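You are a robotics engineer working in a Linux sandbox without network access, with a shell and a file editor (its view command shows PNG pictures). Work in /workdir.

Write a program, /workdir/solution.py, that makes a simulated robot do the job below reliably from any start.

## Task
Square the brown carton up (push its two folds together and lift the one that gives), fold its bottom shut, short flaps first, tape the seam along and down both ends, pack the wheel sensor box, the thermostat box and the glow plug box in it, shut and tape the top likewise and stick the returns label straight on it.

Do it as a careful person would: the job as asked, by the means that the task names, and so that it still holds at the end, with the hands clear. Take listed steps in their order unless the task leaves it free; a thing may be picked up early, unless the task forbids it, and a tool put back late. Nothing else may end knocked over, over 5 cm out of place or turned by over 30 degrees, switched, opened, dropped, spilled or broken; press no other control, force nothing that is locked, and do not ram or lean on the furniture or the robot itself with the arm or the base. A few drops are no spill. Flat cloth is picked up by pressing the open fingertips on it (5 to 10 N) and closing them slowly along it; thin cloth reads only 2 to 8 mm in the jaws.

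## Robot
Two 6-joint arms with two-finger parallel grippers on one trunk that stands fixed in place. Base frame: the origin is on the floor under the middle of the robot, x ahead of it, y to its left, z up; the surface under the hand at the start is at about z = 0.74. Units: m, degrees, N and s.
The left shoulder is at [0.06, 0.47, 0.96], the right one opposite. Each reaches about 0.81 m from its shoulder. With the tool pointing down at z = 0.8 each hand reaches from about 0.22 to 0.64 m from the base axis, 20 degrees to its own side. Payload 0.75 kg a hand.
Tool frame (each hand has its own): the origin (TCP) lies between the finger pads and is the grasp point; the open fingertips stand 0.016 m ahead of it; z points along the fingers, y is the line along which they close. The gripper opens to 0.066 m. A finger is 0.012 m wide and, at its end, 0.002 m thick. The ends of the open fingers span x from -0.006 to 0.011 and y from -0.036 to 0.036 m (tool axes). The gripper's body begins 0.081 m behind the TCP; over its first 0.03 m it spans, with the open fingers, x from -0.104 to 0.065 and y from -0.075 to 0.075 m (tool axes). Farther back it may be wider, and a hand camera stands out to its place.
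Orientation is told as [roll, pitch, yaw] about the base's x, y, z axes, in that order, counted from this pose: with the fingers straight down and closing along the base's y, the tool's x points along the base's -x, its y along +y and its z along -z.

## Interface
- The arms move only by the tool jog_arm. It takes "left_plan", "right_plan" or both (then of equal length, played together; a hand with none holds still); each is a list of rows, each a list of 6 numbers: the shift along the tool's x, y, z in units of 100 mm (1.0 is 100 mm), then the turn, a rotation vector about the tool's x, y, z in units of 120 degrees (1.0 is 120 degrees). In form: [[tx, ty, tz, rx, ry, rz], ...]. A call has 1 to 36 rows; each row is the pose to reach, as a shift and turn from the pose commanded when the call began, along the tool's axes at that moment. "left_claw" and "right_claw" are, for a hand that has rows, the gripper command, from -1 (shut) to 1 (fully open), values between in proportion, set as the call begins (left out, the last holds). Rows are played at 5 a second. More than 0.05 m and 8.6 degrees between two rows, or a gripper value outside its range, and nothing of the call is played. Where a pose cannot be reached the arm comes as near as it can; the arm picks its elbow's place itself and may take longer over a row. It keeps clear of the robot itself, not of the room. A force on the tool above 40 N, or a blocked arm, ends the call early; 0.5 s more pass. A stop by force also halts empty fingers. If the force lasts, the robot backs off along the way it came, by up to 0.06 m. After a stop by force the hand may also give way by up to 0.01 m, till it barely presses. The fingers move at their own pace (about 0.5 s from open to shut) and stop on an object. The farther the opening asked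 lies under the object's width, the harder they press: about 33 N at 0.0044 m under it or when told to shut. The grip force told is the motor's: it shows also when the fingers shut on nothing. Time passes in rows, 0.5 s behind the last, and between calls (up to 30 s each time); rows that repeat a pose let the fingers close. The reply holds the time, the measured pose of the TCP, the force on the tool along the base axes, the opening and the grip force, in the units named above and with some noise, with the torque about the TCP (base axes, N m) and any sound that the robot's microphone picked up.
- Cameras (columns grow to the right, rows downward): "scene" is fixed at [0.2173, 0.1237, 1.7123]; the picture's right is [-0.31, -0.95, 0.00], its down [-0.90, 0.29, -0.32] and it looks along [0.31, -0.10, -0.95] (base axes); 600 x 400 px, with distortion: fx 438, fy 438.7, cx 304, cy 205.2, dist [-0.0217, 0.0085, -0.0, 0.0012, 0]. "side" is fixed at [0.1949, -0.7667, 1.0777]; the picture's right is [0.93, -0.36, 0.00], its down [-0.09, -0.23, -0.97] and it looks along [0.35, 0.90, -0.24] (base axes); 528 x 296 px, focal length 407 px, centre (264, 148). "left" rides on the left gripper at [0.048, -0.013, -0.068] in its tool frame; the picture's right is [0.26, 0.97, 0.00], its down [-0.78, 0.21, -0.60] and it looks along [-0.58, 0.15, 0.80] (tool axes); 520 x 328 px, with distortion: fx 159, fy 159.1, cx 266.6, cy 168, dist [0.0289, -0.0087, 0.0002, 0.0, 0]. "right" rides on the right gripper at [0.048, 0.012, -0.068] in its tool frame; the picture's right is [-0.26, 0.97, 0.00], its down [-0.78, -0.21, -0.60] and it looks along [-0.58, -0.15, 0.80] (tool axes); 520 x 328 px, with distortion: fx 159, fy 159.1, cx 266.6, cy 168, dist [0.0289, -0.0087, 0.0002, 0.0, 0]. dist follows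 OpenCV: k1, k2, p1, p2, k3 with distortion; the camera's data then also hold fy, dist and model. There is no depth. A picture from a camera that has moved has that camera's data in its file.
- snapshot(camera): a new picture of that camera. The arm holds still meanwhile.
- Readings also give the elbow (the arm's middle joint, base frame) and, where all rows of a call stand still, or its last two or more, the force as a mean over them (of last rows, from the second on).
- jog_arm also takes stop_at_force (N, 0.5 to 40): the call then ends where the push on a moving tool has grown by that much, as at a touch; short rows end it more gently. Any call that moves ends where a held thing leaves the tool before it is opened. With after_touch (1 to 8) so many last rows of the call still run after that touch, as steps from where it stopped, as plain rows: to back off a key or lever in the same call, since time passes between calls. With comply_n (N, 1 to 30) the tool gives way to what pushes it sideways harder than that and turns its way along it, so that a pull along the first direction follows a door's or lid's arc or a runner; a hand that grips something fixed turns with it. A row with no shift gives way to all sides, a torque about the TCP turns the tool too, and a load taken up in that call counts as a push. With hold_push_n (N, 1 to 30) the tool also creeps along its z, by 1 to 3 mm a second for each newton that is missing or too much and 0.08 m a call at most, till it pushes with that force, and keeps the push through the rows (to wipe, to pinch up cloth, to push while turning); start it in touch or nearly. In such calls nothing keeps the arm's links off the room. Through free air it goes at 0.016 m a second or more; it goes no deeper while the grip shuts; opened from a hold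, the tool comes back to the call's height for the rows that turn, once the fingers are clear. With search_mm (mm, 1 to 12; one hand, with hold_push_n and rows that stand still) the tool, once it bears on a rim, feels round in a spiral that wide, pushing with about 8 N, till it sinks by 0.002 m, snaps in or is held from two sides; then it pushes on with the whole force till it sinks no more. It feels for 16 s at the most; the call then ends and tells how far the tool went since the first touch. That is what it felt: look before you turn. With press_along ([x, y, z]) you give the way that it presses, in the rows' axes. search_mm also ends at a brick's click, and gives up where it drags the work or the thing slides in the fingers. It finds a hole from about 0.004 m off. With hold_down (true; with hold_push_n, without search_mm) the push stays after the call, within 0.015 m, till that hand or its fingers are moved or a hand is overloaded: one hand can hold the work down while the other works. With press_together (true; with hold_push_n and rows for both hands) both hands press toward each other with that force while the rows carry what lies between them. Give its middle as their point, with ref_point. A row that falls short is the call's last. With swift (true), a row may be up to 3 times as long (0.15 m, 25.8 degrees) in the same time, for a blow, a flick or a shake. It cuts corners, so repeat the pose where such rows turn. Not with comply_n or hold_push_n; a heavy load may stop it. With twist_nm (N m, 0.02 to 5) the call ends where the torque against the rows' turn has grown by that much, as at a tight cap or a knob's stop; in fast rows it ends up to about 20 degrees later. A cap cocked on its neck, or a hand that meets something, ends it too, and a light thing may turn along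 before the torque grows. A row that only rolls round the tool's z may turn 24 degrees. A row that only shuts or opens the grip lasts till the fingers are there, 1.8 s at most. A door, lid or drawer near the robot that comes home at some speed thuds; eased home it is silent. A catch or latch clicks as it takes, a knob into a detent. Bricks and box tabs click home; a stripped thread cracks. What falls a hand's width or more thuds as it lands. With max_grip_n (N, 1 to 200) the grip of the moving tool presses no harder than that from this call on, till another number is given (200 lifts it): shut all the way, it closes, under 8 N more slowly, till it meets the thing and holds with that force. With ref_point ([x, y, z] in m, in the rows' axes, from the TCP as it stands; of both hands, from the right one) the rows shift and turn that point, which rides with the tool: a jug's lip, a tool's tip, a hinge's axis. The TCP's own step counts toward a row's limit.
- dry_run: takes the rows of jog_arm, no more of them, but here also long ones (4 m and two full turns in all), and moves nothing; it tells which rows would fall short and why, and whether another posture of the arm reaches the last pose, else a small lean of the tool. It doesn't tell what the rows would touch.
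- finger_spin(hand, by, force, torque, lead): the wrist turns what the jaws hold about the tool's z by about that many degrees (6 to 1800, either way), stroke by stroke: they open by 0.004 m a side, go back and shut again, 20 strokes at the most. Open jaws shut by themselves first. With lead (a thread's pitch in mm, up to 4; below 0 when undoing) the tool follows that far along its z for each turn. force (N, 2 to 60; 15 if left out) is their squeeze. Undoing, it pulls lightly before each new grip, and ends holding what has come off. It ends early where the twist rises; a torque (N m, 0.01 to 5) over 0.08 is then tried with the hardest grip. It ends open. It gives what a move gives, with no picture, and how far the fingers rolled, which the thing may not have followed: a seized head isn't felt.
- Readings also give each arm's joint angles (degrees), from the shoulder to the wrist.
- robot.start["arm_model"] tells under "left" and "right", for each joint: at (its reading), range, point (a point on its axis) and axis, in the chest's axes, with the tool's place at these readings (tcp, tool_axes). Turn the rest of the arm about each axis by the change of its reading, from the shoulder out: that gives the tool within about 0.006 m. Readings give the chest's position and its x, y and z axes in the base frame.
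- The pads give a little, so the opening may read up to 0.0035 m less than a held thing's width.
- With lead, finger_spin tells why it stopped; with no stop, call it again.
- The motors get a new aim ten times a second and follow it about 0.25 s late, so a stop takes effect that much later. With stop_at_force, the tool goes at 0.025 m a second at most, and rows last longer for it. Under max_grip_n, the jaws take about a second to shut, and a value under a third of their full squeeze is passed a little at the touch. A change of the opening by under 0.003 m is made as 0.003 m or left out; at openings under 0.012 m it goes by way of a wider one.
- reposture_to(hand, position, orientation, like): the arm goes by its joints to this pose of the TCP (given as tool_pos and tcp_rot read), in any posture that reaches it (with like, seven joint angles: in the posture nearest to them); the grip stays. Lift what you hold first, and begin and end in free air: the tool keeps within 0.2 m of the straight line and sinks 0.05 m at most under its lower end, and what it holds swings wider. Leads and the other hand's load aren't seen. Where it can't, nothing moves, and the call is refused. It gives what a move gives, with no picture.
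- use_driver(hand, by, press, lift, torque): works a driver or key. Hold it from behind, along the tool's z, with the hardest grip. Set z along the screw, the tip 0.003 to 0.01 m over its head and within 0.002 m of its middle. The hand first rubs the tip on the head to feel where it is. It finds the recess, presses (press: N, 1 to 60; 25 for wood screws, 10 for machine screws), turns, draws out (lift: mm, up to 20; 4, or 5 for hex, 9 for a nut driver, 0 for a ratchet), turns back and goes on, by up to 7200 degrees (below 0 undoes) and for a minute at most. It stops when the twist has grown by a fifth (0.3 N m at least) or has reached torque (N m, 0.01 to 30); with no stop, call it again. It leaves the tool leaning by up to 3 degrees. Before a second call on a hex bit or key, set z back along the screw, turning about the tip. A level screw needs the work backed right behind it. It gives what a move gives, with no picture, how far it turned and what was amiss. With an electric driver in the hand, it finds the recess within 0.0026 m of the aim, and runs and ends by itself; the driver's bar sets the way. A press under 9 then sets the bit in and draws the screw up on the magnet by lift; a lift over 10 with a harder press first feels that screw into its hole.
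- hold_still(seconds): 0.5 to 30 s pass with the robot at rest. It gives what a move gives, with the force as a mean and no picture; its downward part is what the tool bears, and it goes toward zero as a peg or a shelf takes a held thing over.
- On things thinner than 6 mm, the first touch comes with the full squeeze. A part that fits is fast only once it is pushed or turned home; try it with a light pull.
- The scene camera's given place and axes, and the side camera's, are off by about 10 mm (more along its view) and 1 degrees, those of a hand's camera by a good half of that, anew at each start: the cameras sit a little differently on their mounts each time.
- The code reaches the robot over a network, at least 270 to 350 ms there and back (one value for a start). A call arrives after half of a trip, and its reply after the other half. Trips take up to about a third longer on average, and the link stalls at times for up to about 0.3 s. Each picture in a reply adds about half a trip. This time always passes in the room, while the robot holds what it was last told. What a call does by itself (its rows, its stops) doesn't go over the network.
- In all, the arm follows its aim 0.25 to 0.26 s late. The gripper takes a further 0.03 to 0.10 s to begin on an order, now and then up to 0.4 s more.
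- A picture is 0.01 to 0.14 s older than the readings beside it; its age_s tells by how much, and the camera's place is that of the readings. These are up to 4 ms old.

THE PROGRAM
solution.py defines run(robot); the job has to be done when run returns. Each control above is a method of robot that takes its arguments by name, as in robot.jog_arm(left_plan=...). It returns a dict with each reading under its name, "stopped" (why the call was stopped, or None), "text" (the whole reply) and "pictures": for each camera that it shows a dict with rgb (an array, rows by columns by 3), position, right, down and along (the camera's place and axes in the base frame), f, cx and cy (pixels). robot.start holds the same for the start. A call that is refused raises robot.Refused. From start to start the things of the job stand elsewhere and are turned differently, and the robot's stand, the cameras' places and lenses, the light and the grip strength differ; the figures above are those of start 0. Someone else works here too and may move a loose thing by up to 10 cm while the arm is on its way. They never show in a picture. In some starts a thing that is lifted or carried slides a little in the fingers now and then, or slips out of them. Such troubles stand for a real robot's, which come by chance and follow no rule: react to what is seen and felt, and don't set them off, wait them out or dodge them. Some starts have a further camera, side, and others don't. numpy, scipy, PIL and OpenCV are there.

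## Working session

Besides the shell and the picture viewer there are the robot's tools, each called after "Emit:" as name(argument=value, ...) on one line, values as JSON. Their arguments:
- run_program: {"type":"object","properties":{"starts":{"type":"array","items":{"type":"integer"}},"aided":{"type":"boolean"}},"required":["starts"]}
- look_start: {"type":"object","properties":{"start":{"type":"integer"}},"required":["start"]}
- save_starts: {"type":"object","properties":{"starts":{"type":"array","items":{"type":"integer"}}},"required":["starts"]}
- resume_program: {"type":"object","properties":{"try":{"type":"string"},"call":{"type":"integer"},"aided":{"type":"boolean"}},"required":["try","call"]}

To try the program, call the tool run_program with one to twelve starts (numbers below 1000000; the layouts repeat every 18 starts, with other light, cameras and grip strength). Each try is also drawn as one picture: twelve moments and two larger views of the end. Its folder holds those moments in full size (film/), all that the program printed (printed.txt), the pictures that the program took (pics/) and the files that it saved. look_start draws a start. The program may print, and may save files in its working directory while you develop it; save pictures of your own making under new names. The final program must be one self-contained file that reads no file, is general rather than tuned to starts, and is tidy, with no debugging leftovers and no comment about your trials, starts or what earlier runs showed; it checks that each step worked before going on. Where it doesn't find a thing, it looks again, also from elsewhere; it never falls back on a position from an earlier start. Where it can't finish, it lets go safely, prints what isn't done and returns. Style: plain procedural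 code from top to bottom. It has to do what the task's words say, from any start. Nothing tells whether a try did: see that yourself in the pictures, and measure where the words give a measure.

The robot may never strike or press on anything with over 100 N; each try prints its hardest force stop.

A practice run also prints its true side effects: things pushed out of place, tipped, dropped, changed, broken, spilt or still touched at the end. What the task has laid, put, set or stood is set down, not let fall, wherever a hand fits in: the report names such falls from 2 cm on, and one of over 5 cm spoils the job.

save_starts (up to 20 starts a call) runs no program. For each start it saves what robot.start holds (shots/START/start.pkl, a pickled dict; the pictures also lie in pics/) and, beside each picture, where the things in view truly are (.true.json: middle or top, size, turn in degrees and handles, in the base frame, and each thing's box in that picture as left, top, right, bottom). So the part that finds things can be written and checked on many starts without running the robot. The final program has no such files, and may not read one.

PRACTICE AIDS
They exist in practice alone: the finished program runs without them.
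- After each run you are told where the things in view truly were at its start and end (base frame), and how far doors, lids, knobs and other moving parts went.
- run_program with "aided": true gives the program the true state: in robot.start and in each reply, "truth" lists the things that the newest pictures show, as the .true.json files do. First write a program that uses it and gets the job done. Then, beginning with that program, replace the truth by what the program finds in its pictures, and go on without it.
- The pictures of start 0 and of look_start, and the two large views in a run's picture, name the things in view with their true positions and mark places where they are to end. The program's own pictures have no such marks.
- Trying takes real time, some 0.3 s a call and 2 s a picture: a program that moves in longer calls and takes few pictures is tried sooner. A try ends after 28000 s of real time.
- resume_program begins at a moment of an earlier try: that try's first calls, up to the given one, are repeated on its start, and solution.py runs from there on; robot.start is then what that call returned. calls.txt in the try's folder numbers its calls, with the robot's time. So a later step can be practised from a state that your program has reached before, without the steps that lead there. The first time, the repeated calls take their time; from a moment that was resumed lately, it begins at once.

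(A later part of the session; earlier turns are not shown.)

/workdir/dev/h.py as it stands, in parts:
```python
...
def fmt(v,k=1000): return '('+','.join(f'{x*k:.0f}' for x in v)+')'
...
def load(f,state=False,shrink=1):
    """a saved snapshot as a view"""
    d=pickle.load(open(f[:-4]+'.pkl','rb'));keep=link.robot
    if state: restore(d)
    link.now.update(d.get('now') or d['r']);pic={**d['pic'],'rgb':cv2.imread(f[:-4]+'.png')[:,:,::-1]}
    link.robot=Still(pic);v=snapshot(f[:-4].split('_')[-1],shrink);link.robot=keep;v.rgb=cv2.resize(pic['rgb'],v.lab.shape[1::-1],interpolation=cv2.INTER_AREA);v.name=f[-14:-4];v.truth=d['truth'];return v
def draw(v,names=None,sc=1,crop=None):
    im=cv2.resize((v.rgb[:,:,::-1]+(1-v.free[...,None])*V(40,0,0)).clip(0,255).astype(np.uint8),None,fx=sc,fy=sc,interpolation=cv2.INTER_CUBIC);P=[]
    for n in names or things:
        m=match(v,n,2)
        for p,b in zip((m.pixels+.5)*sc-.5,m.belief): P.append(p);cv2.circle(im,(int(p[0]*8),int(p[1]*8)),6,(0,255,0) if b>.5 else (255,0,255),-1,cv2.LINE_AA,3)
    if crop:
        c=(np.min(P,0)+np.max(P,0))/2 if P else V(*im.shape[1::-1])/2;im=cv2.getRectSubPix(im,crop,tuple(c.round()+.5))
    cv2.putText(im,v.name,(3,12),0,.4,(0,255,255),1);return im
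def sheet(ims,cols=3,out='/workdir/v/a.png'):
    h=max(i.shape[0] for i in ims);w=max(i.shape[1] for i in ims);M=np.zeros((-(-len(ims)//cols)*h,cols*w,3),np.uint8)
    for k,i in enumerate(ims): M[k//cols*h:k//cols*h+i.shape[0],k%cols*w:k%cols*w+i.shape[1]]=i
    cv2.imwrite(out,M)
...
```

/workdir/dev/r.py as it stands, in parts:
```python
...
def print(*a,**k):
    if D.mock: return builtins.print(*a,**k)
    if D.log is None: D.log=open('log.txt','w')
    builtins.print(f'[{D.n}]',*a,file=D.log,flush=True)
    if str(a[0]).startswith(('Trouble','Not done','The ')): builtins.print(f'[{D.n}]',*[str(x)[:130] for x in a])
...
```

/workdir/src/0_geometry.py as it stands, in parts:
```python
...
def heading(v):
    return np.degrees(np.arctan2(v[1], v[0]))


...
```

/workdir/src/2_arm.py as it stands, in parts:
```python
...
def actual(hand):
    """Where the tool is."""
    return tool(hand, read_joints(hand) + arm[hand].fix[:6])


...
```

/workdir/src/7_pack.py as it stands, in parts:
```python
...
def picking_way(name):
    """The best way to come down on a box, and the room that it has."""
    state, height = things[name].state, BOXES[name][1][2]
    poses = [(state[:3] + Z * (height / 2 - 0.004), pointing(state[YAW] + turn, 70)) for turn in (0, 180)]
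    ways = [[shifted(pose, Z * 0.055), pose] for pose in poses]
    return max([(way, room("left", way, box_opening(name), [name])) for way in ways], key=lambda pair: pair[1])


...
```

Emit:
run_program(starts=[21,25,32,26], aided=true)

```text
start 21: the program ran to its end; ended at 1036 s after 414 calls; force stops 0; side effects: none; picture: runs/077_start21/film.png
truly, at the start (base frame, m): brown carton middle [0.342, 0.123, 0.742], turned -70.0 degrees; wheel sensor box middle [0.54, 0.288, 0.758], turned -61.0 degrees; brown carton inside top [0.3, 0.108, 0.828], turned -70.0 degrees; thermostat box middle [0.281, 0.35, 0.76], turned -110.0 degrees; glow plug box middle [0.496, 0.391, 0.754], turned 172.0 degrees; returns label middle [0.279, -0.364, 0.815], turned -80.0 degrees; brown carton back bottom flap middle [0.311, -0.068, 0.752], turned to 0.0 degrees (shut 90.0, open 0.0); brown carton right bottom flap middle [0.326, -0.1, 0.745], turned to -0.0 degrees (shut 90.0, open 0.0); brown carton back wall middle [0.399, -0.037, 0.752], turned to 178.0 degrees (shut 90.0, open 0.0); brown carton front bottom flap middle [0.254, 0.092, 0.742], turned to 0.0 degrees (shut 90.0, open 0.0); brown carton left bottom flap middle [0.246, 0.126, 0.749], turned to 0.0 degrees (shut 90.0, open 0.0); brown carton right wall middle [0.411, -0.07, 0.745], turned to 2.0 degrees (shut 90.0, open 0.0); brown carton left wall middle [0.33, 0.156, 0.749], turned to 2.0 degrees (shut 90.0, open 0.0); brown carton back top flap middle [0.488, -0.006, 0.752], turned to 0.0 degrees (shut 90.0, open 0.0); brown carton front top flap middle [0.431, 0.154, 0.742], turned to 0.0 degrees (shut 90.0, open 0.0); brown carton left top flap middle [0.415, 0.186, 0.749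], turned to 0.0 degrees (shut 90.0, open 0.0)
truly, at the end (base frame, m): brown carton middle [0.495, -0.006, 0.792], turned -54.0 degrees; wheel sensor box middle [0.382, -0.093, 0.765], turned -53.0 degrees; brown carton inside top [0.425, -0.057, 0.748], turned -54.0 degrees; thermostat box middle [0.429, -0.054, 0.765], turned 125.0 degrees; glow plug box middle [0.475, -0.024, 0.761], turned 127.0 degrees; returns label middle [0.365, -0.399, 0.795], turned -82.0 degrees; label feeder middle [0.296, -0.372, 0.777], turned -82.0 degrees; red tape gun middle [0.581, -0.431, 0.769], turned -99.0 degrees; brown carton back wall middle [0.359, -0.113, 0.792], turned to 92.2 degrees (shut 90.0, open 0.0); brown carton right wall middle [0.499, -0.158, 0.792], turned to 87.8 degrees (shut 90.0, open 0.0); brown carton back top flap middle [0.394, -0.088, 0.843], turned to 90.2 degrees (shut 90.0, open 0.0); brown carton right top flap middle [0.472, -0.124, 0.839], turned to 90.0 degrees (shut 90.0, open 0.0); brown carton back bottom flap middle [0.394, -0.088, 0.742], turned to 90.0 degrees (shut 90.0, open 0.0); brown carton right bottom flap middle [0.472, -0.124, 0.745], turned to 89.7 degrees (shut 90.0, open 0.0)
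truly, parts that move: brown carton back bottom flap turns from 90 (shut) to 0 (open) degrees: 0 at the start, -1.4 to 90.3 on the way, 90 at the end; brown carton right bottom flap turns from 90 (shut) to 0 (open) degrees: -0 at the start, -10.4 to 146.8 on the way, 89.7 at the end; brown carton back wall turns from 90 (shut) to 0 (open) degrees: 178 at the start, 48 to 178 on the way, 92.2 at the end; brown carton front bottom flap turns from 90 (shut) to 0 (open) degrees: 0 at the start, -0.3 to 90.3 on the way, 90 at the end; brown carton left bottom flap turns from 90 (shut) to 0 (open) degrees: 0 at the start, -0.9 to 152.2 on the way, 89.7 at the end; brown carton right wall turns from 90 (shut) to 0 (open) degrees: 2 at the start, 2 to 132 on the way, 87.8 at the end; brown carton left wall turns from 90 (shut) to 0 (open) degrees: 2 at the start, 2 to 132 on the way, 87.8 at the end; brown carton back top flap turns from 90 (shut) to 0 (open) degrees: 0 at the start, -3.4 to 90.3 on the way, 90.2 at the end
[81] Trouble while squaring the carton: a move fell short.
[405] Trouble while sticking the label on: the right hand got no proper grip.
[414] Trouble while sticking the label on: the label is not seen where it should be.
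[414] Not done: sticking the label on, taking the hands clear

start 25: the program ran to its end; ended at 231 s after 87 calls; force stops 0; side effects: none; picture: runs/077_start25/film.png
truly, at the start (base frame, m): brown carton middle [0.455, 0.062, 0.742], turned -83.0 degrees; wheel sensor box middle [0.353, 0.289, 0.758], turned 137.0 degrees; brown carton inside top [0.41, 0.056, 0.828], turned -83.0 degrees; thermostat box middle [0.455, 0.259, 0.76], turned -87.0 degrees; glow plug box middle [0.413, 0.416, 0.754], turned 74.0 degrees; returns label middle [0.31, -0.367, 0.815], turned -94.0 degrees; brown carton back bottom flap middle [0.382, -0.119, 0.752], turned to 0.0 degrees (shut 90.0, open 0.0); brown carton back wall middle [0.476, -0.107, 0.752], turned to 178.0 degrees (shut 90.0, open 0.0); brown carton front bottom flap middle [0.362, 0.05, 0.742], turned to 0.0 degrees (shut 90.0, open 0.0); brown carton left bottom flap middle [0.361, 0.085, 0.749], turned to 0.0 degrees (shut 90.0, open 0.0); brown carton left wall middle [0.45, 0.096, 0.749], turned to 2.0 degrees (shut 90.0, open 0.0); brown carton back top flap middle [0.569, -0.096, 0.752], turned to 0.0 degrees (shut 90.0, open 0.0); brown carton left top flap middle [0.54, 0.107, 0.749], turned to 0.0 degrees (shut 90.0, open 0.0); label feeder middle [0.336, -0.368, 0.777], turned -94.0 degrees; brown carton front top flap middle [0.548, 0.073, 0.742], turned to 0.0 degrees (shut 90.0, open 0.0)
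truly, at the end (base frame, m): brown carton middle [0.497, 0.084, 0.742], turned -95.0 degrees; wheel sensor box middle [0.353, 0.289, 0.758], turned 137.0 degrees; brown carton inside top [0.452, 0.087, 0.829], turned -95.0 degrees; thermostat box middle [0.458, 0.28, 0.76], turned -93.0 degrees; glow plug box middle [0.413, 0.416, 0.754], turned 74.0 degrees; returns label middle [0.31, -0.367, 0.815], turned -94.0 degrees; brown carton right bottom flap middle [0.396, -0.039, 0.828], turned to 1.5 degrees (shut 90.0, open 0.0); brown carton right wall middle [0.486, -0.047, 0.828], turned to 83.5 degrees (shut 90.0, open 0.0); brown carton front bottom flap middle [0.403, 0.091, 0.742], turned to -0.0 degrees (shut 90.0, open 0.0); brown carton back bottom flap middle [0.401, 0.072, 0.914], turned to 0.3 degrees (shut 90.0, open 0.0); brown carton right top flap middle [0.575, -0.055, 0.828], turned to 0.0 degrees (shut 90.0, open 0.0); brown carton left bottom flap middle [0.416, 0.202, 0.828], turned to 1.3 degrees (shut 90.0, open 0.0); brown carton back wall middle [0.495, 0.065, 0.914], turned to 96.5 degrees (shut 90.0, open 0.0); brown carton back top flap middle [0.588, 0.057, 0.914], turned to 0.0 degrees (shut 90.0, open 0.0); brown carton left wall middle [0.506, 0.195, 0.828], turned to 83.5 degrees (shut 90.0, open 0.0); label feeder middle [0.336, -0.368, 0.777], turned -94.0 degrees
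truly, parts that move: brown carton back bottom flap turns from 90 (shut) to 0 (open) degrees: 0 at the start, 0 to 0.3 on the way, 0.3 at the end; brown carton back wall turns from 90 (shut) to 0 (open) degrees: 178 at the start, 49.6 to 178 on the way, 96.5 at the end; brown carton front bottom flap turns from 90 (shut) to 0 (open) degrees: 0 at the start, -0.5 to 0.1 on the way, -0 at the end; brown carton left bottom flap turns from 90 (shut) to 0 (open) degrees: 0 at the start, -1.7 to 1.4 on the way, 1.3 at the end; brown carton left wall turns from 90 (shut) to 0 (open) degrees: 2 at the start, 2 to 130.4 on the way, 83.5 at the end; brown carton back top flap turns from 90 (shut) to 0 (open) degrees: 0 at the start, 0 to 0 on the way, 0 at the end; brown carton left top flap turns from 90 (shut) to 0 (open) degrees: 0 at the start, 0 to 0 on the way, 0 at the end; brown carton front top flap turns from 90 (shut) to 0 (open) degrees: 0 at the start, 0 to 1 on the way, 1 at the end
[86] Trouble while standing it bottom up: the left arm finds no clear way.
[87] Trouble while standing it bottom up: the left arm finds no clear way.
[87] Not done: standing it bottom up, folding the bottom's short flaps, shutting and taping the bottom, turning the carton over, packing the whee

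start 32: the program ran to its end; ended at 1094 s after 430 calls; force stops 1, the hardest at 43 N; side effects: none; picture: runs/077_start32/film.png
truly, at the start (base frame, m): brown carton middle [0.471, 0.049, 0.742], turned -95.0 degrees; wheel sensor box middle [0.401, 0.359, 0.758], turned -11.0 degrees; brown carton inside top [0.427, 0.053, 0.828], turned -95.0 degrees; thermostat box middle [0.42, 0.247, 0.76], turned 171.0 degrees; glow plug box middle [0.532, 0.361, 0.754], turned -124.0 degrees; returns label middle [0.415, -0.321, 0.815], turned -92.0 degrees; brown carton back bottom flap middle [0.362, -0.112, 0.752], turned to 0.0 degrees (shut 90.0, open 0.0); brown carton front bottom flap middle [0.378, 0.058, 0.742], turned to 0.0 degrees (shut 90.0, open 0.0); brown carton back wall middle [0.455, -0.12, 0.752], turned to 178.0 degrees (shut 90.0, open 0.0); brown carton left bottom flap middle [0.385, 0.092, 0.749], turned to 0.0 degrees (shut 90.0, open 0.0); brown carton left wall middle [0.475, 0.084, 0.749], turned to 2.0 degrees (shut 90.0, open 0.0); brown carton back top flap middle [0.549, -0.129, 0.752], turned to 0.0 degrees (shut 90.0, open 0.0); brown carton front top flap middle [0.565, 0.04, 0.742], turned to 0.0 degrees (shut 90.0, open 0.0); brown carton left top flap middle [0.564, 0.075, 0.749], turned to 0.0 degrees (shut 90.0, open 0.0); label feeder middle [0.441, -0.322, 0.777], turned -92.0 degrees
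truly, at the end (base frame, m): brown carton middle [0.498, -0.006, 0.792], turned -53.0 degrees; wheel sensor box middle [0.381, -0.092, 0.765], turned -53.0 degrees; brown carton inside top [0.429, -0.058, 0.748], turned -53.0 degrees; thermostat box middle [0.434, -0.06, 0.765], turned 127.0 degrees; glow plug box middle [0.48, -0.022, 0.761], turned 127.0 degrees; returns label middle [0.397, -0.086, 0.845], turned -143.0 degrees; label feeder middle [0.441, -0.322, 0.777], turned -92.0 degrees; brown carton back wall middle [0.362, -0.114, 0.792], turned to 91.5 degrees (shut 90.0, open 0.0); brown carton back top flap middle [0.397, -0.088, 0.843], turned to 90.2 degrees (shut 90.0, open 0.0)
truly, parts that move: brown carton back bottom flap turns from 90 (shut) to 0 (open) degrees: 0 at the start, -0.1 to 90.3 on the way, 90 at the end; brown carton front bottom flap turns from 90 (shut) to 0 (open) degrees: 0 at the start, -0.5 to 90.4 on the way, 90 at the end; brown carton back wall turns from 90 (shut) to 0 (open) degrees: 178 at the start, 46.1 to 178 on the way, 91.5 at the end; brown carton left bottom flap turns from 90 (shut) to 0 (open) degrees: 0 at the start, -0.4 to 153.4 on the way, 89.7 at the end; brown carton left wall turns from 90 (shut) to 0 (open) degrees: 2 at the start, 2 to 133.9 on the way, 88.5 at the end; brown carton back top flap turns from 90 (shut) to 0 (open) degrees: 0 at the start, -2.4 to 90.3 on the way, 90.2 at the end; brown carton front top flap turns from 90 (shut) to 0 (open) degrees: 0 at the start, -0.6 to 90.3 on the way, 90.2 at the end; brown carton left top flap turns from 90 (shut) to 0 (open) degrees: 0 at the start, -1.2 to 147.7 on the way, 90 at the end
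[255] Trouble while packing the wheel sensor box: stopped in row 8 (left hand): the force on the tool passed its limit at 43 N (the read
[430] The carton is packed, taped and labelled.

start 26: the program ran to its end; ended at 226 s after 87 calls; force stops 0; side effects: none; picture: runs/077_start26/film.png
truly, at the start (base frame, m): wheel sensor box middle [0.354, 0.37, 0.758], turned -91.0 degrees; brown carton inside top [0.429, 0.17, 0.828], turned -88.0 degrees; thermostat box middle [0.605, 0.369, 0.76], turned 118.0 degrees; glow plug box middle [0.477, 0.395, 0.754], turned 152.0 degrees; returns label middle [0.416, -0.338, 0.815], turned -116.0 degrees; brown carton back bottom flap middle [0.384, -0.001, 0.752], turned to 0.0 degrees (shut 90.0, open 0.0); brown carton right bottom flap middle [0.389, -0.036, 0.745], turned to -0.0 degrees (shut 90.0, open 0.0); brown carton back wall middle [0.478, 0.002, 0.752], turned to 178.0 degrees (shut 90.0, open 0.0); brown carton front bottom flap middle [0.379, 0.169, 0.742], turned to 0.0 degrees (shut 90.0, open 0.0); brown carton right wall middle [0.479, -0.033, 0.745], turned to 2.0 degrees (shut 90.0, open 0.0); brown carton left bottom flap middle [0.382, 0.204, 0.749], turned to 0.0 degrees (shut 90.0, open 0.0); brown carton left wall middle [0.472, 0.207, 0.749], turned to 2.0 degrees (shut 90.0, open 0.0); brown carton back top flap middle [0.572, 0.005, 0.752], turned to 0.0 degrees (shut 90.0, open 0.0); brown carton right top flap middle [0.569, -0.031, 0.745], turned to -0.0 degrees (shut 90.0, open 0.0); brown carton front top flap middle [0.567, 0.174, 0.742], turned to 0.0 degrees (shut 90.0, open 0.0); brown carton left top flap middle [0.562, 0.209, 0.749], turned to 0.0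 degrees (shut 90.0, open 0.0)
truly, at the end (base frame, m): brown carton middle [0.504, 0.092, 0.742], turned -94.0 degrees; wheel sensor box middle [0.354, 0.37, 0.758], turned -91.0 degrees; brown carton inside top [0.459, 0.096, 0.829], turned -94.0 degrees; thermostat box middle [0.605, 0.369, 0.76], turned 118.0 degrees; glow plug box middle [0.477, 0.395, 0.754], turned 152.0 degrees; returns label middle [0.416, -0.338, 0.815], turned -116.0 degrees; brown carton right bottom flap middle [0.405, -0.02, 0.829], turned to 1.5 degrees (shut 90.0, open 0.0); brown carton right wall middle [0.495, -0.028, 0.829], turned to 90.5 degrees (shut 90.0, open 0.0); brown carton front bottom flap middle [0.41, 0.099, 0.742], turned to -0.0 degrees (shut 90.0, open 0.0); brown carton back bottom flap middle [0.41, 0.101, 0.915], turned to 0.1 degrees (shut 90.0, open 0.0); brown carton left bottom flap middle [0.423, 0.222, 0.829], turned to -0.1 degrees (shut 90.0, open 0.0); brown carton right top flap middle [0.584, -0.035, 0.829], turned to 0.0 degrees (shut 90.0, open 0.0); brown carton back wall middle [0.504, 0.094, 0.915], turned to 89.5 degrees (shut 90.0, open 0.0); brown carton left wall middle [0.513, 0.215, 0.829], turned to 90.5 degrees (shut 90.0, open 0.0); brown carton back top flap middle [0.597, 0.087, 0.915], turned to 0.0 degrees (shut 90.0, open 0.0); label feeder middle [0.439, -0.35, 0.777], turned -116.0 degrees
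truly, parts that move: brown carton back bottom flap turns from 90 (shut) to 0 (open) degrees: 0 at the start, 0 to 0.1 on the way, 0.1 at the end; brown carton right bottom flap turns from 90 (shut) to 0 (open) degrees: -0 at the start, -0 to 1.6 on the way, 1.5 at the end; brown carton back wall turns from 90 (shut) to 0 (open) degrees: 178 at the start, 46.3 to 178 on the way, 89.5 at the end; brown carton front bottom flap turns from 90 (shut) to 0 (open) degrees: 0 at the start, 0 to 0.1 on the way, -0 at the end; brown carton right wall turns from 90 (shut) to 0 (open) degrees: 2 at the start, 2 to 133.7 on the way, 90.5 at the end; brown carton left bottom flap turns from 90 (shut) to 0 (open) degrees: 0 at the start, -1.2 to 0 on the way, -0.1 at the end; brown carton left wall turns from 90 (shut) to 0 (open) degrees: 2 at the start, 2 to 133.7 on the way, 90.5 at the end; brown carton back top flap turns from 90 (shut) to 0 (open) degrees: 0 at the start, 0 to 0 on the way, 0 at the end
[86] Trouble while standing it bottom up: the left arm finds no clear way.
[87] Trouble while standing it bottom up: the left arm finds no clear way.
[87] Not done: standing it bottom up, folding the bottom's short flaps, shutting and taping the bottom, turning the carton over, packing the whee
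```

```bash
cd /workdir; head -14 /tmp/top.txt
```

```text
bash: line 551: setsid: command not found
```

```bash
cd /workdir; cat > dev/lg.sh <<'E'
#!/bin/bash
# lg.sh RUN_startN FROM TO [all]: compact log between two calls
for f in /workdir/runs/$1*/log.txt; do echo "# $f" | sed 's/.workdir.runs.//'; awk -v a=${2:-0} -v b=${3:-9999} '{n=substr($1,2)+0; if(n>=a&&n<=b)print}' $f | grep -E "${4:-^\[[0-9]+\] [a-zA-Z=]|^\[[0-9]+\]    [0-9 ]|heard|stopped}" | grep -v "Not done\|rip$" | sed 's/ 0\/0\/0\/0//g; s/ [?0]\/[?0]\/[?0]\/[?0]//g; s/ [?90]*\/[?90]*\/[?90]*\/[?90]*\( \|$\)/\1/g; s/  */ /g; s/ | true (?,?,?) ? ? ? ?/ |/; s/ [0-9]s$//; s/look //; s/ box//' | cut -c1-190; done
E
bash dev/lg.sh 077_start25 40 90; bash dev/lg.sh 077_start26 40 90; bash dev/lg.sh 077_start21 40 110;
```

```text
# 077_start25/log.txt
[51] == cp 1 t=122
[52] carton s 0.92 (467,-22,747) 0 90 7 2 |
[59] carton slr 0.87 (467,-22,747) 0 90 7 2 | true (465,-23,747) 0 90 7 2
[61] carton s 0.91 (482,-13,747) 0 90 -5 2 | true (481,-15,747) 0 90 -5 2
[70] carton slr 0.90 (483,-13,747) 0 90 -5 2 | true (481,-15,747) 0 90 -5 2
[75] pin 0.4 3.2
[84] carton slr 0.72 (498,72,829) 0 90 -5 85 0/2/1/0 -1/1/0/1 | true (496,74,828) 0 90 -5 84 1/2/0/0
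[84] == cp 2 t=217
[85] carton s 0.87 (498,74,829) 0 90 -5 84 1/3/0/0 -1/1/0/1 | true (496,74,828) 0 90 -5 84 1/2/0/0
[86] raised at stand_bottom_up:10>stand_up:176>carry:159>approach:103>travel:324>route:300
[86] Trouble while standing it bottom up: the left arm finds no clear way.
[87] carton s 0.87 (498,74,829) 0 90 -5 84 1/3/0/0 0/1/0/0 | true (496,74,828) 0 90 -5 84 1/2/0/0
[87] raised at stand_bottom_up:10>stand_up:176>carry:159>approach:103>travel:324>route:300
[87] Trouble while standing it bottom up: the left arm finds no clear way.
# 077_start26/log.txt
[51] == cp 1 t=118
[52] carton s 0.93 (477,87,747) 0 90 1 2 | true (476,87,747) 0 90 2 2
[59] carton slr 0.90 (477,87,747) 0 90 2 2 | true (475,87,747) 0 90 2 2
[61] carton s 0.91 (486,7,747) 0 90 -5 2 | true (485,8,747) 0 90 -5 2
[70] carton slr 0.90 (486,8,747) 0 90 -6 2 | true (485,8,747) 0 90 -5 2
[75] pin -0.9 2.9
[84] carton slr 0.77 (504,94,829) 0 90 -4 90 0/1/1/0 1/0/0/0 | true (504,93,829) 0 90 -4 91 0/2/0/0
[84] == cp 2 t=212
[85] carton s 0.89 (505,94,829) 0 90 -4 90 1/1/1/0 1/1/0/0 | true (504,93,829) 0 90 -4 91 0/2/0/0
[86] raised at stand_bottom_up:10>stand_up:176>carry:159>approach:103>travel:324>route:300
[86] Trouble while standing it bottom up: the left arm finds no clear way.
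[87] carton s 0.89 (505,94,829) 0 90 -4 90 1/1/1/1 1/1/0/0 | true (504,93,829) 0 90 -4 91 0/2/0/0
[87] raised at stand_bottom_up:10>stand_up:176>carry:159>approach:103>travel:324>route:300
[87] Trouble while standing it bottom up: the left arm finds no clear way.
# 077_start21/log.txt
[51] == cp 1 t=117
[52] carton s 0.91 (369,47,747) 0 90 20 2 | true (371,43,747) 0 90 20 2
[59] carton slr 0.88 (370,47,747) 0 90 20 2 | true (370,43,747) 0 90 20 2
[62] carton s 0.90 (468,-16,747) 0 90 0 2 | true (468,-21,747) 0 90 -1 2
[71] carton slr 0.91 (468,-16,747) 0 90 0 2 | true (468,-21,747) 0 90 -1 2
[76] pin -1.5 3.2
[81] raised at square_up:119
[81] Trouble while squaring the carton: a move fell short.
[83] carton s 0.88 (482,68,828) 0 90 2 88 0/2/0/0 | true (483,64,829) 0 90 1 87 0/2/0/0
[88] carton slr 0.80 (482,67,828) 0 90 2 88 0/3/1/-1 -1/0/0/1 | true (483,64,829) 0 90 1 87 0/2/0/0
[93] pin -1.6 3.2
[102] carton slr 0.75 (482,65,829) 0 90 2 89 0/2/1/-1 -1/1/0/1 | true (483,63,828) 0 90 1 87 0/-1/-1/0
[102] == cp 2 t=270
[103] carton s 0.89 (482,65,829) 0 90 2 89 -1/2/2/-1 0/1/0/1 | true (483,63,828) 0 90 1 87 0/-1/-1/0
```

```bash
cd /workdir; bash dev/lg.sh 077_start21 80 82 .; bash dev/lg.sh 077_start21 394 420 . ; bash dev/lg.sh 077_start32 243 270 .; cat dev/mock.py | head -60; cat dev/mk.sh
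```

```text
# 077_start21/log.txt
[80] . square_up:116 rF=(8,4,-3) o=0.0
[81] . square_up:119 lF=(2,-5,-5) o=0.0 left hand out of reach, approached as far as the arm can: row 7 (row 7: the arm would meet the robot's body; short by 0.008 m and 0.0 degrees)
[81] raised at square_up:119
[81] Trouble while squaring the carton: a move fell short.
[82] . back_off:47>withdraw:317 lF=(-1,3,-1) o=0.0
# 077_start21/log.txt
[396] carton slr 0.80 (427,-55,792) 0 360 37 88 90/90/90/90 | true (427,-60,792) 0 360 36 88 90/90/90/90
[396] tape [1. 1. 1.]
[396] == cp 11 t=989
[397] . stick_label:150>rest:356>travel:325>swing:167 lF=(5,-1,2) o=65.7
[398] label s 0.86 (283,-362,815) 11 | true-est (-4,-2,0) yaw -1 tilt 0
[399] . stick_label:151>take_label:132>approach:103>set_jaws:332 rF=(-13,-7,-0) o=29.7
[400] . stick_label:151>take_label:132>approach:103>travel:325>swing:167 rF=(4,-1,1) o=29.7
[402] label sr 0.88 (282,-363,815) 11 | true-est (-3,-1,0) yaw -1 tilt 0
[403] . stick_label:151>take_label:133 rF=(4,-2,2) o=29.7
[404] . stick_label:151>take_label:134 rF=(6,-3,-6) o=29.7
[405] . stick_label:151>take_label:135>grip:337>set_jaws:332 rF=(3,-2,-8) o=5.4
[405] raised at stick_label:151>take_label:135>grip:340
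[405] Trouble while sticking the label on: the right hand got no proper grip.
[406] . back_off:47>withdraw:317 rF=(6,-2,-7) o=0.0
[407] . stick_label:150>rest:356>travel:325>swing:167 lF=(1,-0,-4) o=65.7
[408] label s 0.69 (285,-374,815) 14 | true-est (-11,7,33) yaw 0 tilt 26
[409] . stick_label:151>take_label:132>approach:103>set_jaws:332 rF=(4,-3,-7) o=30.0
[410] . stick_label:151>take_label:132>approach:103>travel:325>swing:167 rF=(-5,4,4) o=30.0
[411] . stick_label:151>take_label:132>approach:103>travel:325>swing:164
[412] . stick_label:151>take_label:132>approach:103>travel:325>swing:167 rF=(-5,3,4) o=30.0
[414] label sr FAIL (285,-374,815) 14 | true-est (80,-25,-20) yaw -6 tilt 75
[414] label rs FAIL (285,-374,815) 14 | true-est (80,-25,-20) yaw -6 tilt 75
[414] raised at stick_label:151>take_label:132>approach:104>look:55
[414] Trouble while sticking the label on: the label is not seen where it should be.
# 077_start32/log.txt
[245] carton slr 0.73 (435,-50,792) 0 360 36 88 1/-1/0/0 | true (437,-52,792) 0 360 36 88 0/0/1/1
[245] == cp 6 t=628
[246] carton s 0.75 (433,-49,792) 0 360 36 89 0/-1/-1/1 | true (437,-52,792) 0 360 36 88 0/0/1/1
[247] . pack:100>rest:356>travel:325>swing:167 rF=(5,0,1) o=29.8
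[248] wheel sensor s 0.84 (397,366,758) -8 | true-est (4,-3,0) yaw -0 tilt 0
[249] . pack:104>take_box:56>set_jaws:332 lF=(2,-2,-4) o=65.6
[250] . pack:104>take_box:56>travel:325>swing:167 lF=(8,-2,-3) o=65.6
[251] . pack:104>take_box:56>travel:325>swing:164
[252] . pack:104>take_box:56>travel:325>swing:167 lF=(7,-3,-5) o=65.6
[254] wheel sensor ls 0.84 (397,364,758) -8 | true-est (4,-1,0) yaw -0 tilt 0
[255] . pack:104>take_box:60 lF=(-4,1,10) o=65.6 stopped in row 8 (left hand): the force on the tool passed its limit at 43 N (the readings are from after the stop); the commanded pose is no
[255] raised at pack:104>take_box:60
[255] Trouble while packing the wheel sensor: stopped in row 8 (left hand): the force on the tool passed its limit at 43 N (the readings are from after the stop); the commanded pose is now t
[256] . back_off:47>withdraw:317 lF=(-2,0,-6) o=65.6
[257] carton s 0.79 (433,-50,792) 0 360 36 88 -1/-2/-1/2 | true (437,-53,792) 0 360 36 88 0/0/1/1
[258] . pack:100>rest:356>travel:325>swing:167 rF=(1,1,3) o=29.8
[259] wheel sensor s FAIL (397,364,758) -8 | true-est (4,-1,0) yaw -0 tilt 0
[260] . pack:103>seek:95>hunt:77>rest:356>travel:325>swing:167 lF=(7,-3,-2) o=65.6
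[261] . pack:103>seek:95>hunt:77>rest:356>travel:325>swing:164
[262] . pack:103>seek:95>hunt:77>rest:356>travel:325>swing:167 lF=(6,-1,1) o=65.6
[263] . pack:103>seek:95>hunt:77>rest:356>travel:325>swing:167 rF=(-1,-1,-0) o=29.8
[264] wheel sensor s 0.85 (397,365,758) -8 | true-est (4,-2,0) yaw 0 tilt 0
[265] . pack:103>seek:95>hunt:84>rest:356>travel:325>swing:167 lF=(1,1,-6) o=65.6
[266] . pack:103>seek:95>hunt:84>rest:356>travel:325>swing:167 rF=(5,-1,3) o=29.8
[267] . pack:104>take_box:56>travel:325>swing:167 lF=(-5,2,1) o=65.6
[268] . pack:104>take_box:56>travel:325>swing:164
[269] . pack:104>take_box:56>travel:325>swing:167 lF=(-3,1,1) o=65.6
"""kinematic stand-in for the robot: finds refused rows, reach and joint-limit trouble. usage: mock.py layout..."""
exec(open('/workdir/dev/r.py').read())
class Mock:
    class Refused(Exception): pass
    def __init__(s):
        s.cmd={k:(V(.35,.3*SIDE[k],1),pointing(0,90)) for k in SIDE};s.q={k:postures(k,s.cmd[k])[0] for k in SIDE};s.o={k:.066 for k in SIDE};s.t=0;s.start=s.reply();s.said={}
        for k in SIDE: s.cmd[k]=aim_for(k,s.q[k],np.zeros(6))
    def reply(s):
        r=dict(time_s=s.t,stopped=None,text='time_s\nheard: rip snap')
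        for k in SIDE:
            p,R=tool(k,s.q[k]);r.update({k+'_tool_pos':p,k+'_tcp_rot':Rotation.from_matrix(R@DOWN).as_euler('xyz',degrees=True),k+'_contact_force':V(0,0,0),k+'_moment':V(0,0,0),k+'_opening':s.o[k],k+'_joint angles':np.insert(s.q[k],2,0)})
        return r
    def say(s,what,k,val,*a):
        key=(stack(),what,k)
        if key not in s.said or val<s.said[key][0]: s.said[key]=(val,*a)
    def follow(s,k,c):
        q=posture_near(k,c,s.q[k])
        if (q<LOW).any() or (q>HIGH).any(): s.say('joint limit',k,0,q.round())
        if np.abs(q-s.q[k]).max()>35: s.say('jump',k,0,s.q[k].round(),q.round())
        lo,hi=[2*q-posture_near(k,aim_for(k,q,np.ones(6)*e),q) for e in(1,-1)]
        s.q[k]=np.clip(s.q[k],lo,hi)
    def check(s,ks):
        keep={k:arm[k].q for k in SIDE}
        for k in SIDE: arm[k].q=s.q[k]
        for k in ks:
            for n,g in zip(gapnames(),gaps(k,meant_joints(k)[None],s.o[k])[0]):
                travelling='travel' in stack()
                if g<(-.002 if travelling else -1 if n.startswith(('carton','label')) else -.016 if n.startswith('bench') else 0): s.say(n.rstrip('0123456789'),k,round(g,3))
        for k in SIDE: arm[k].q=keep[k]
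    def jog_arm(s,**a):
        ks=[k for k in SIDE if k+'_plan' in a];c0=dict(s.cmd)
        for i in range(len(a[ks[0]+'_plan'])):
            for k in ks:
                if k+'_claw' in a: s.o[k]=(a[k+'_claw']+1)*.033
                p0,R0=c0[k];r=a[k+'_plan'][i]
                c=(p0+R0@V(*r[:3])/10,R0@spin(V(*r[3:])*120))
                if norm(c[0]-s.cmd[k][0])>.05 or norm(turn_between(c[1],s.cmd[k][1]))>8.6: raise s.Refused('long row')
                s.cmd[k]=c;s.follow(k,c)
            s.t+=.2
            if i%2==0: s.check(ks)
        s.t+=.85
        return s.reply()
    def reposture_to(s,hand,position,orientation,like):
        s.cmd[hand]=(V(*position),Rotation.from_euler('xyz',orientation,degrees=True).as_matrix()@DOWN);s.q[hand]=np.delete(like,2);s.follow(hand,s.cmd[hand]);s.t+=2;return s.reply()
    def hold_still(s,seconds): s.t+=seconds;return s.reply()
def snapshot(camera,*a): return SimpleNamespace(camera=camera)
def in_view(v,n): return 1
def fit(*a): pass
def agreement(*a): return 1
def look_in_hand(*a): pass
def scan_flaps(*a): pass
def tape_share(*a): return 1
def locate(views,name,guesses,reach):
    s=things[name].state
    s[:]=LAY.pop(name) if name in LAY else min(guesses,key=lambda g:abs(g-s).sum());return True
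def grip(hands,force,least,most):
    for k in hands: D.robot.o[k]=link.now[k+'_opening']=max(0,(least+most)/2)
D.mock=True
ALL=pickle.load(open('/workdir/dev/layouts.pkl','rb'));FRESH=copy.deepcopy((arm,job))
QUIET=('fold_long','other'),('take_label','feeder'),('draw_tape','other'),('pin_lower','bench'),('_gun','bench'),('_gun','gun'),('take_box','box'),('pack:','box')
#!/bin/bash
export OMP_NUM_THREADS=1; cd /workdir/dev
printf '%s\n' "$@" | xargs -P2 -I{} sh -c 'python3 mock.py {} > /tmp/mk_{} 2>&1'
python3 - "$@" <<'PY'
import sys
G={}
for i in sys.argv[1:]:
    G.setdefault('\n'.join(l[:150] for l in open('/tmp/mk_'+i).read().splitlines()[1:] if not l.startswith(('pin','tape','Not done','calls')))[-1500:].replace('The carton is packed, taped and labelled.','OK'),[]).append(i)
for k,v in G.items(): print('--',*v,k)
PY
```

```bash
cd /workdir; bash dev/lg.sh 077_start32 270 282 .; cat > /tmp/a.py <<'E'
exec(open('/workdir/dev/h.py').read())
R='/workdir/runs/077_start32/'
I=[]
for f in ('s254_left.png','s271_left.png'):
    v=load(R+f,True);I.append(draw(v,['wheel sensor box','thermostat box','glow plug box']));print(fmt(actual('left')[0]),fmt(arm['left'].q,1),fmt(picking_way('wheel sensor box')[0][0][0]),arm['left'].fix.round(1))
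v=load(R+'s253_scene.png',True);I.append(draw(v,['wheel sensor box'],1,(520,328)))
R='/workdir/runs/077_start21/'
v=load(R+'s402_right.png',True);I.append(draw(v,['label']));print(heading(actual('right')[1][:,2]))
sheet(I,2)
E
python /tmp/a.py
```

```text
# 077_start32/log.txt
[271] wheel sensor ls 0.81 (397,364,758) -8 | true-est (4,-1,0) yaw -0 tilt 0
[272] . pack:104>take_box:60 lF=(1,-2,3) o=65.6
[273] . pack:104>take_box:61>grip:337>set_jaws:332 lF=(1,0,2) o=50.9
[274] . pack:104>take_box:63 lF=(-0,0,-8) o=50.9
[275] . pack:105>approach:103>travel:325>swing:167 lF=(-6,3,1) o=50.9
[276] . pack:105>approach:103>travel:325>swing:164
[277] . pack:105>approach:103>travel:325>swing:167 lF=(-8,12,-5) o=50.9
[279] carton sl 0.77 (433,-50,792) 0 360 36 88 -1/-2/-1/2 | true (437,-52,792) 0 360 36 88 0/0/1/1
[280] in hand wheel sensor (0,-0,1) (0,1,-0) (376,-29,976) -54 | true-est (1,-1,1) yaw -0 tilt 17
[281] . pack:108 lF=(2,-4,1) o=50.9
[282] . pack:110>set_jaws:332 lF=(-9,10,2) o=62.1
(399,366,828) (20,8,134,167,-20,-159) (397,366,827) [-0.6 -0.   0.1  0.5  1.3  1.4  1.  -3.7  1.2 -0.2 -0.3 -0. ]
(399,365,828) (20,8,134,168,-20,-159) (397,365,827) [-0.6 -0.   0.1  0.5  1.3  1.4  1.  -3.7  1.2 -0.2 -0.3 -0. ]
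111.26558620832996
```

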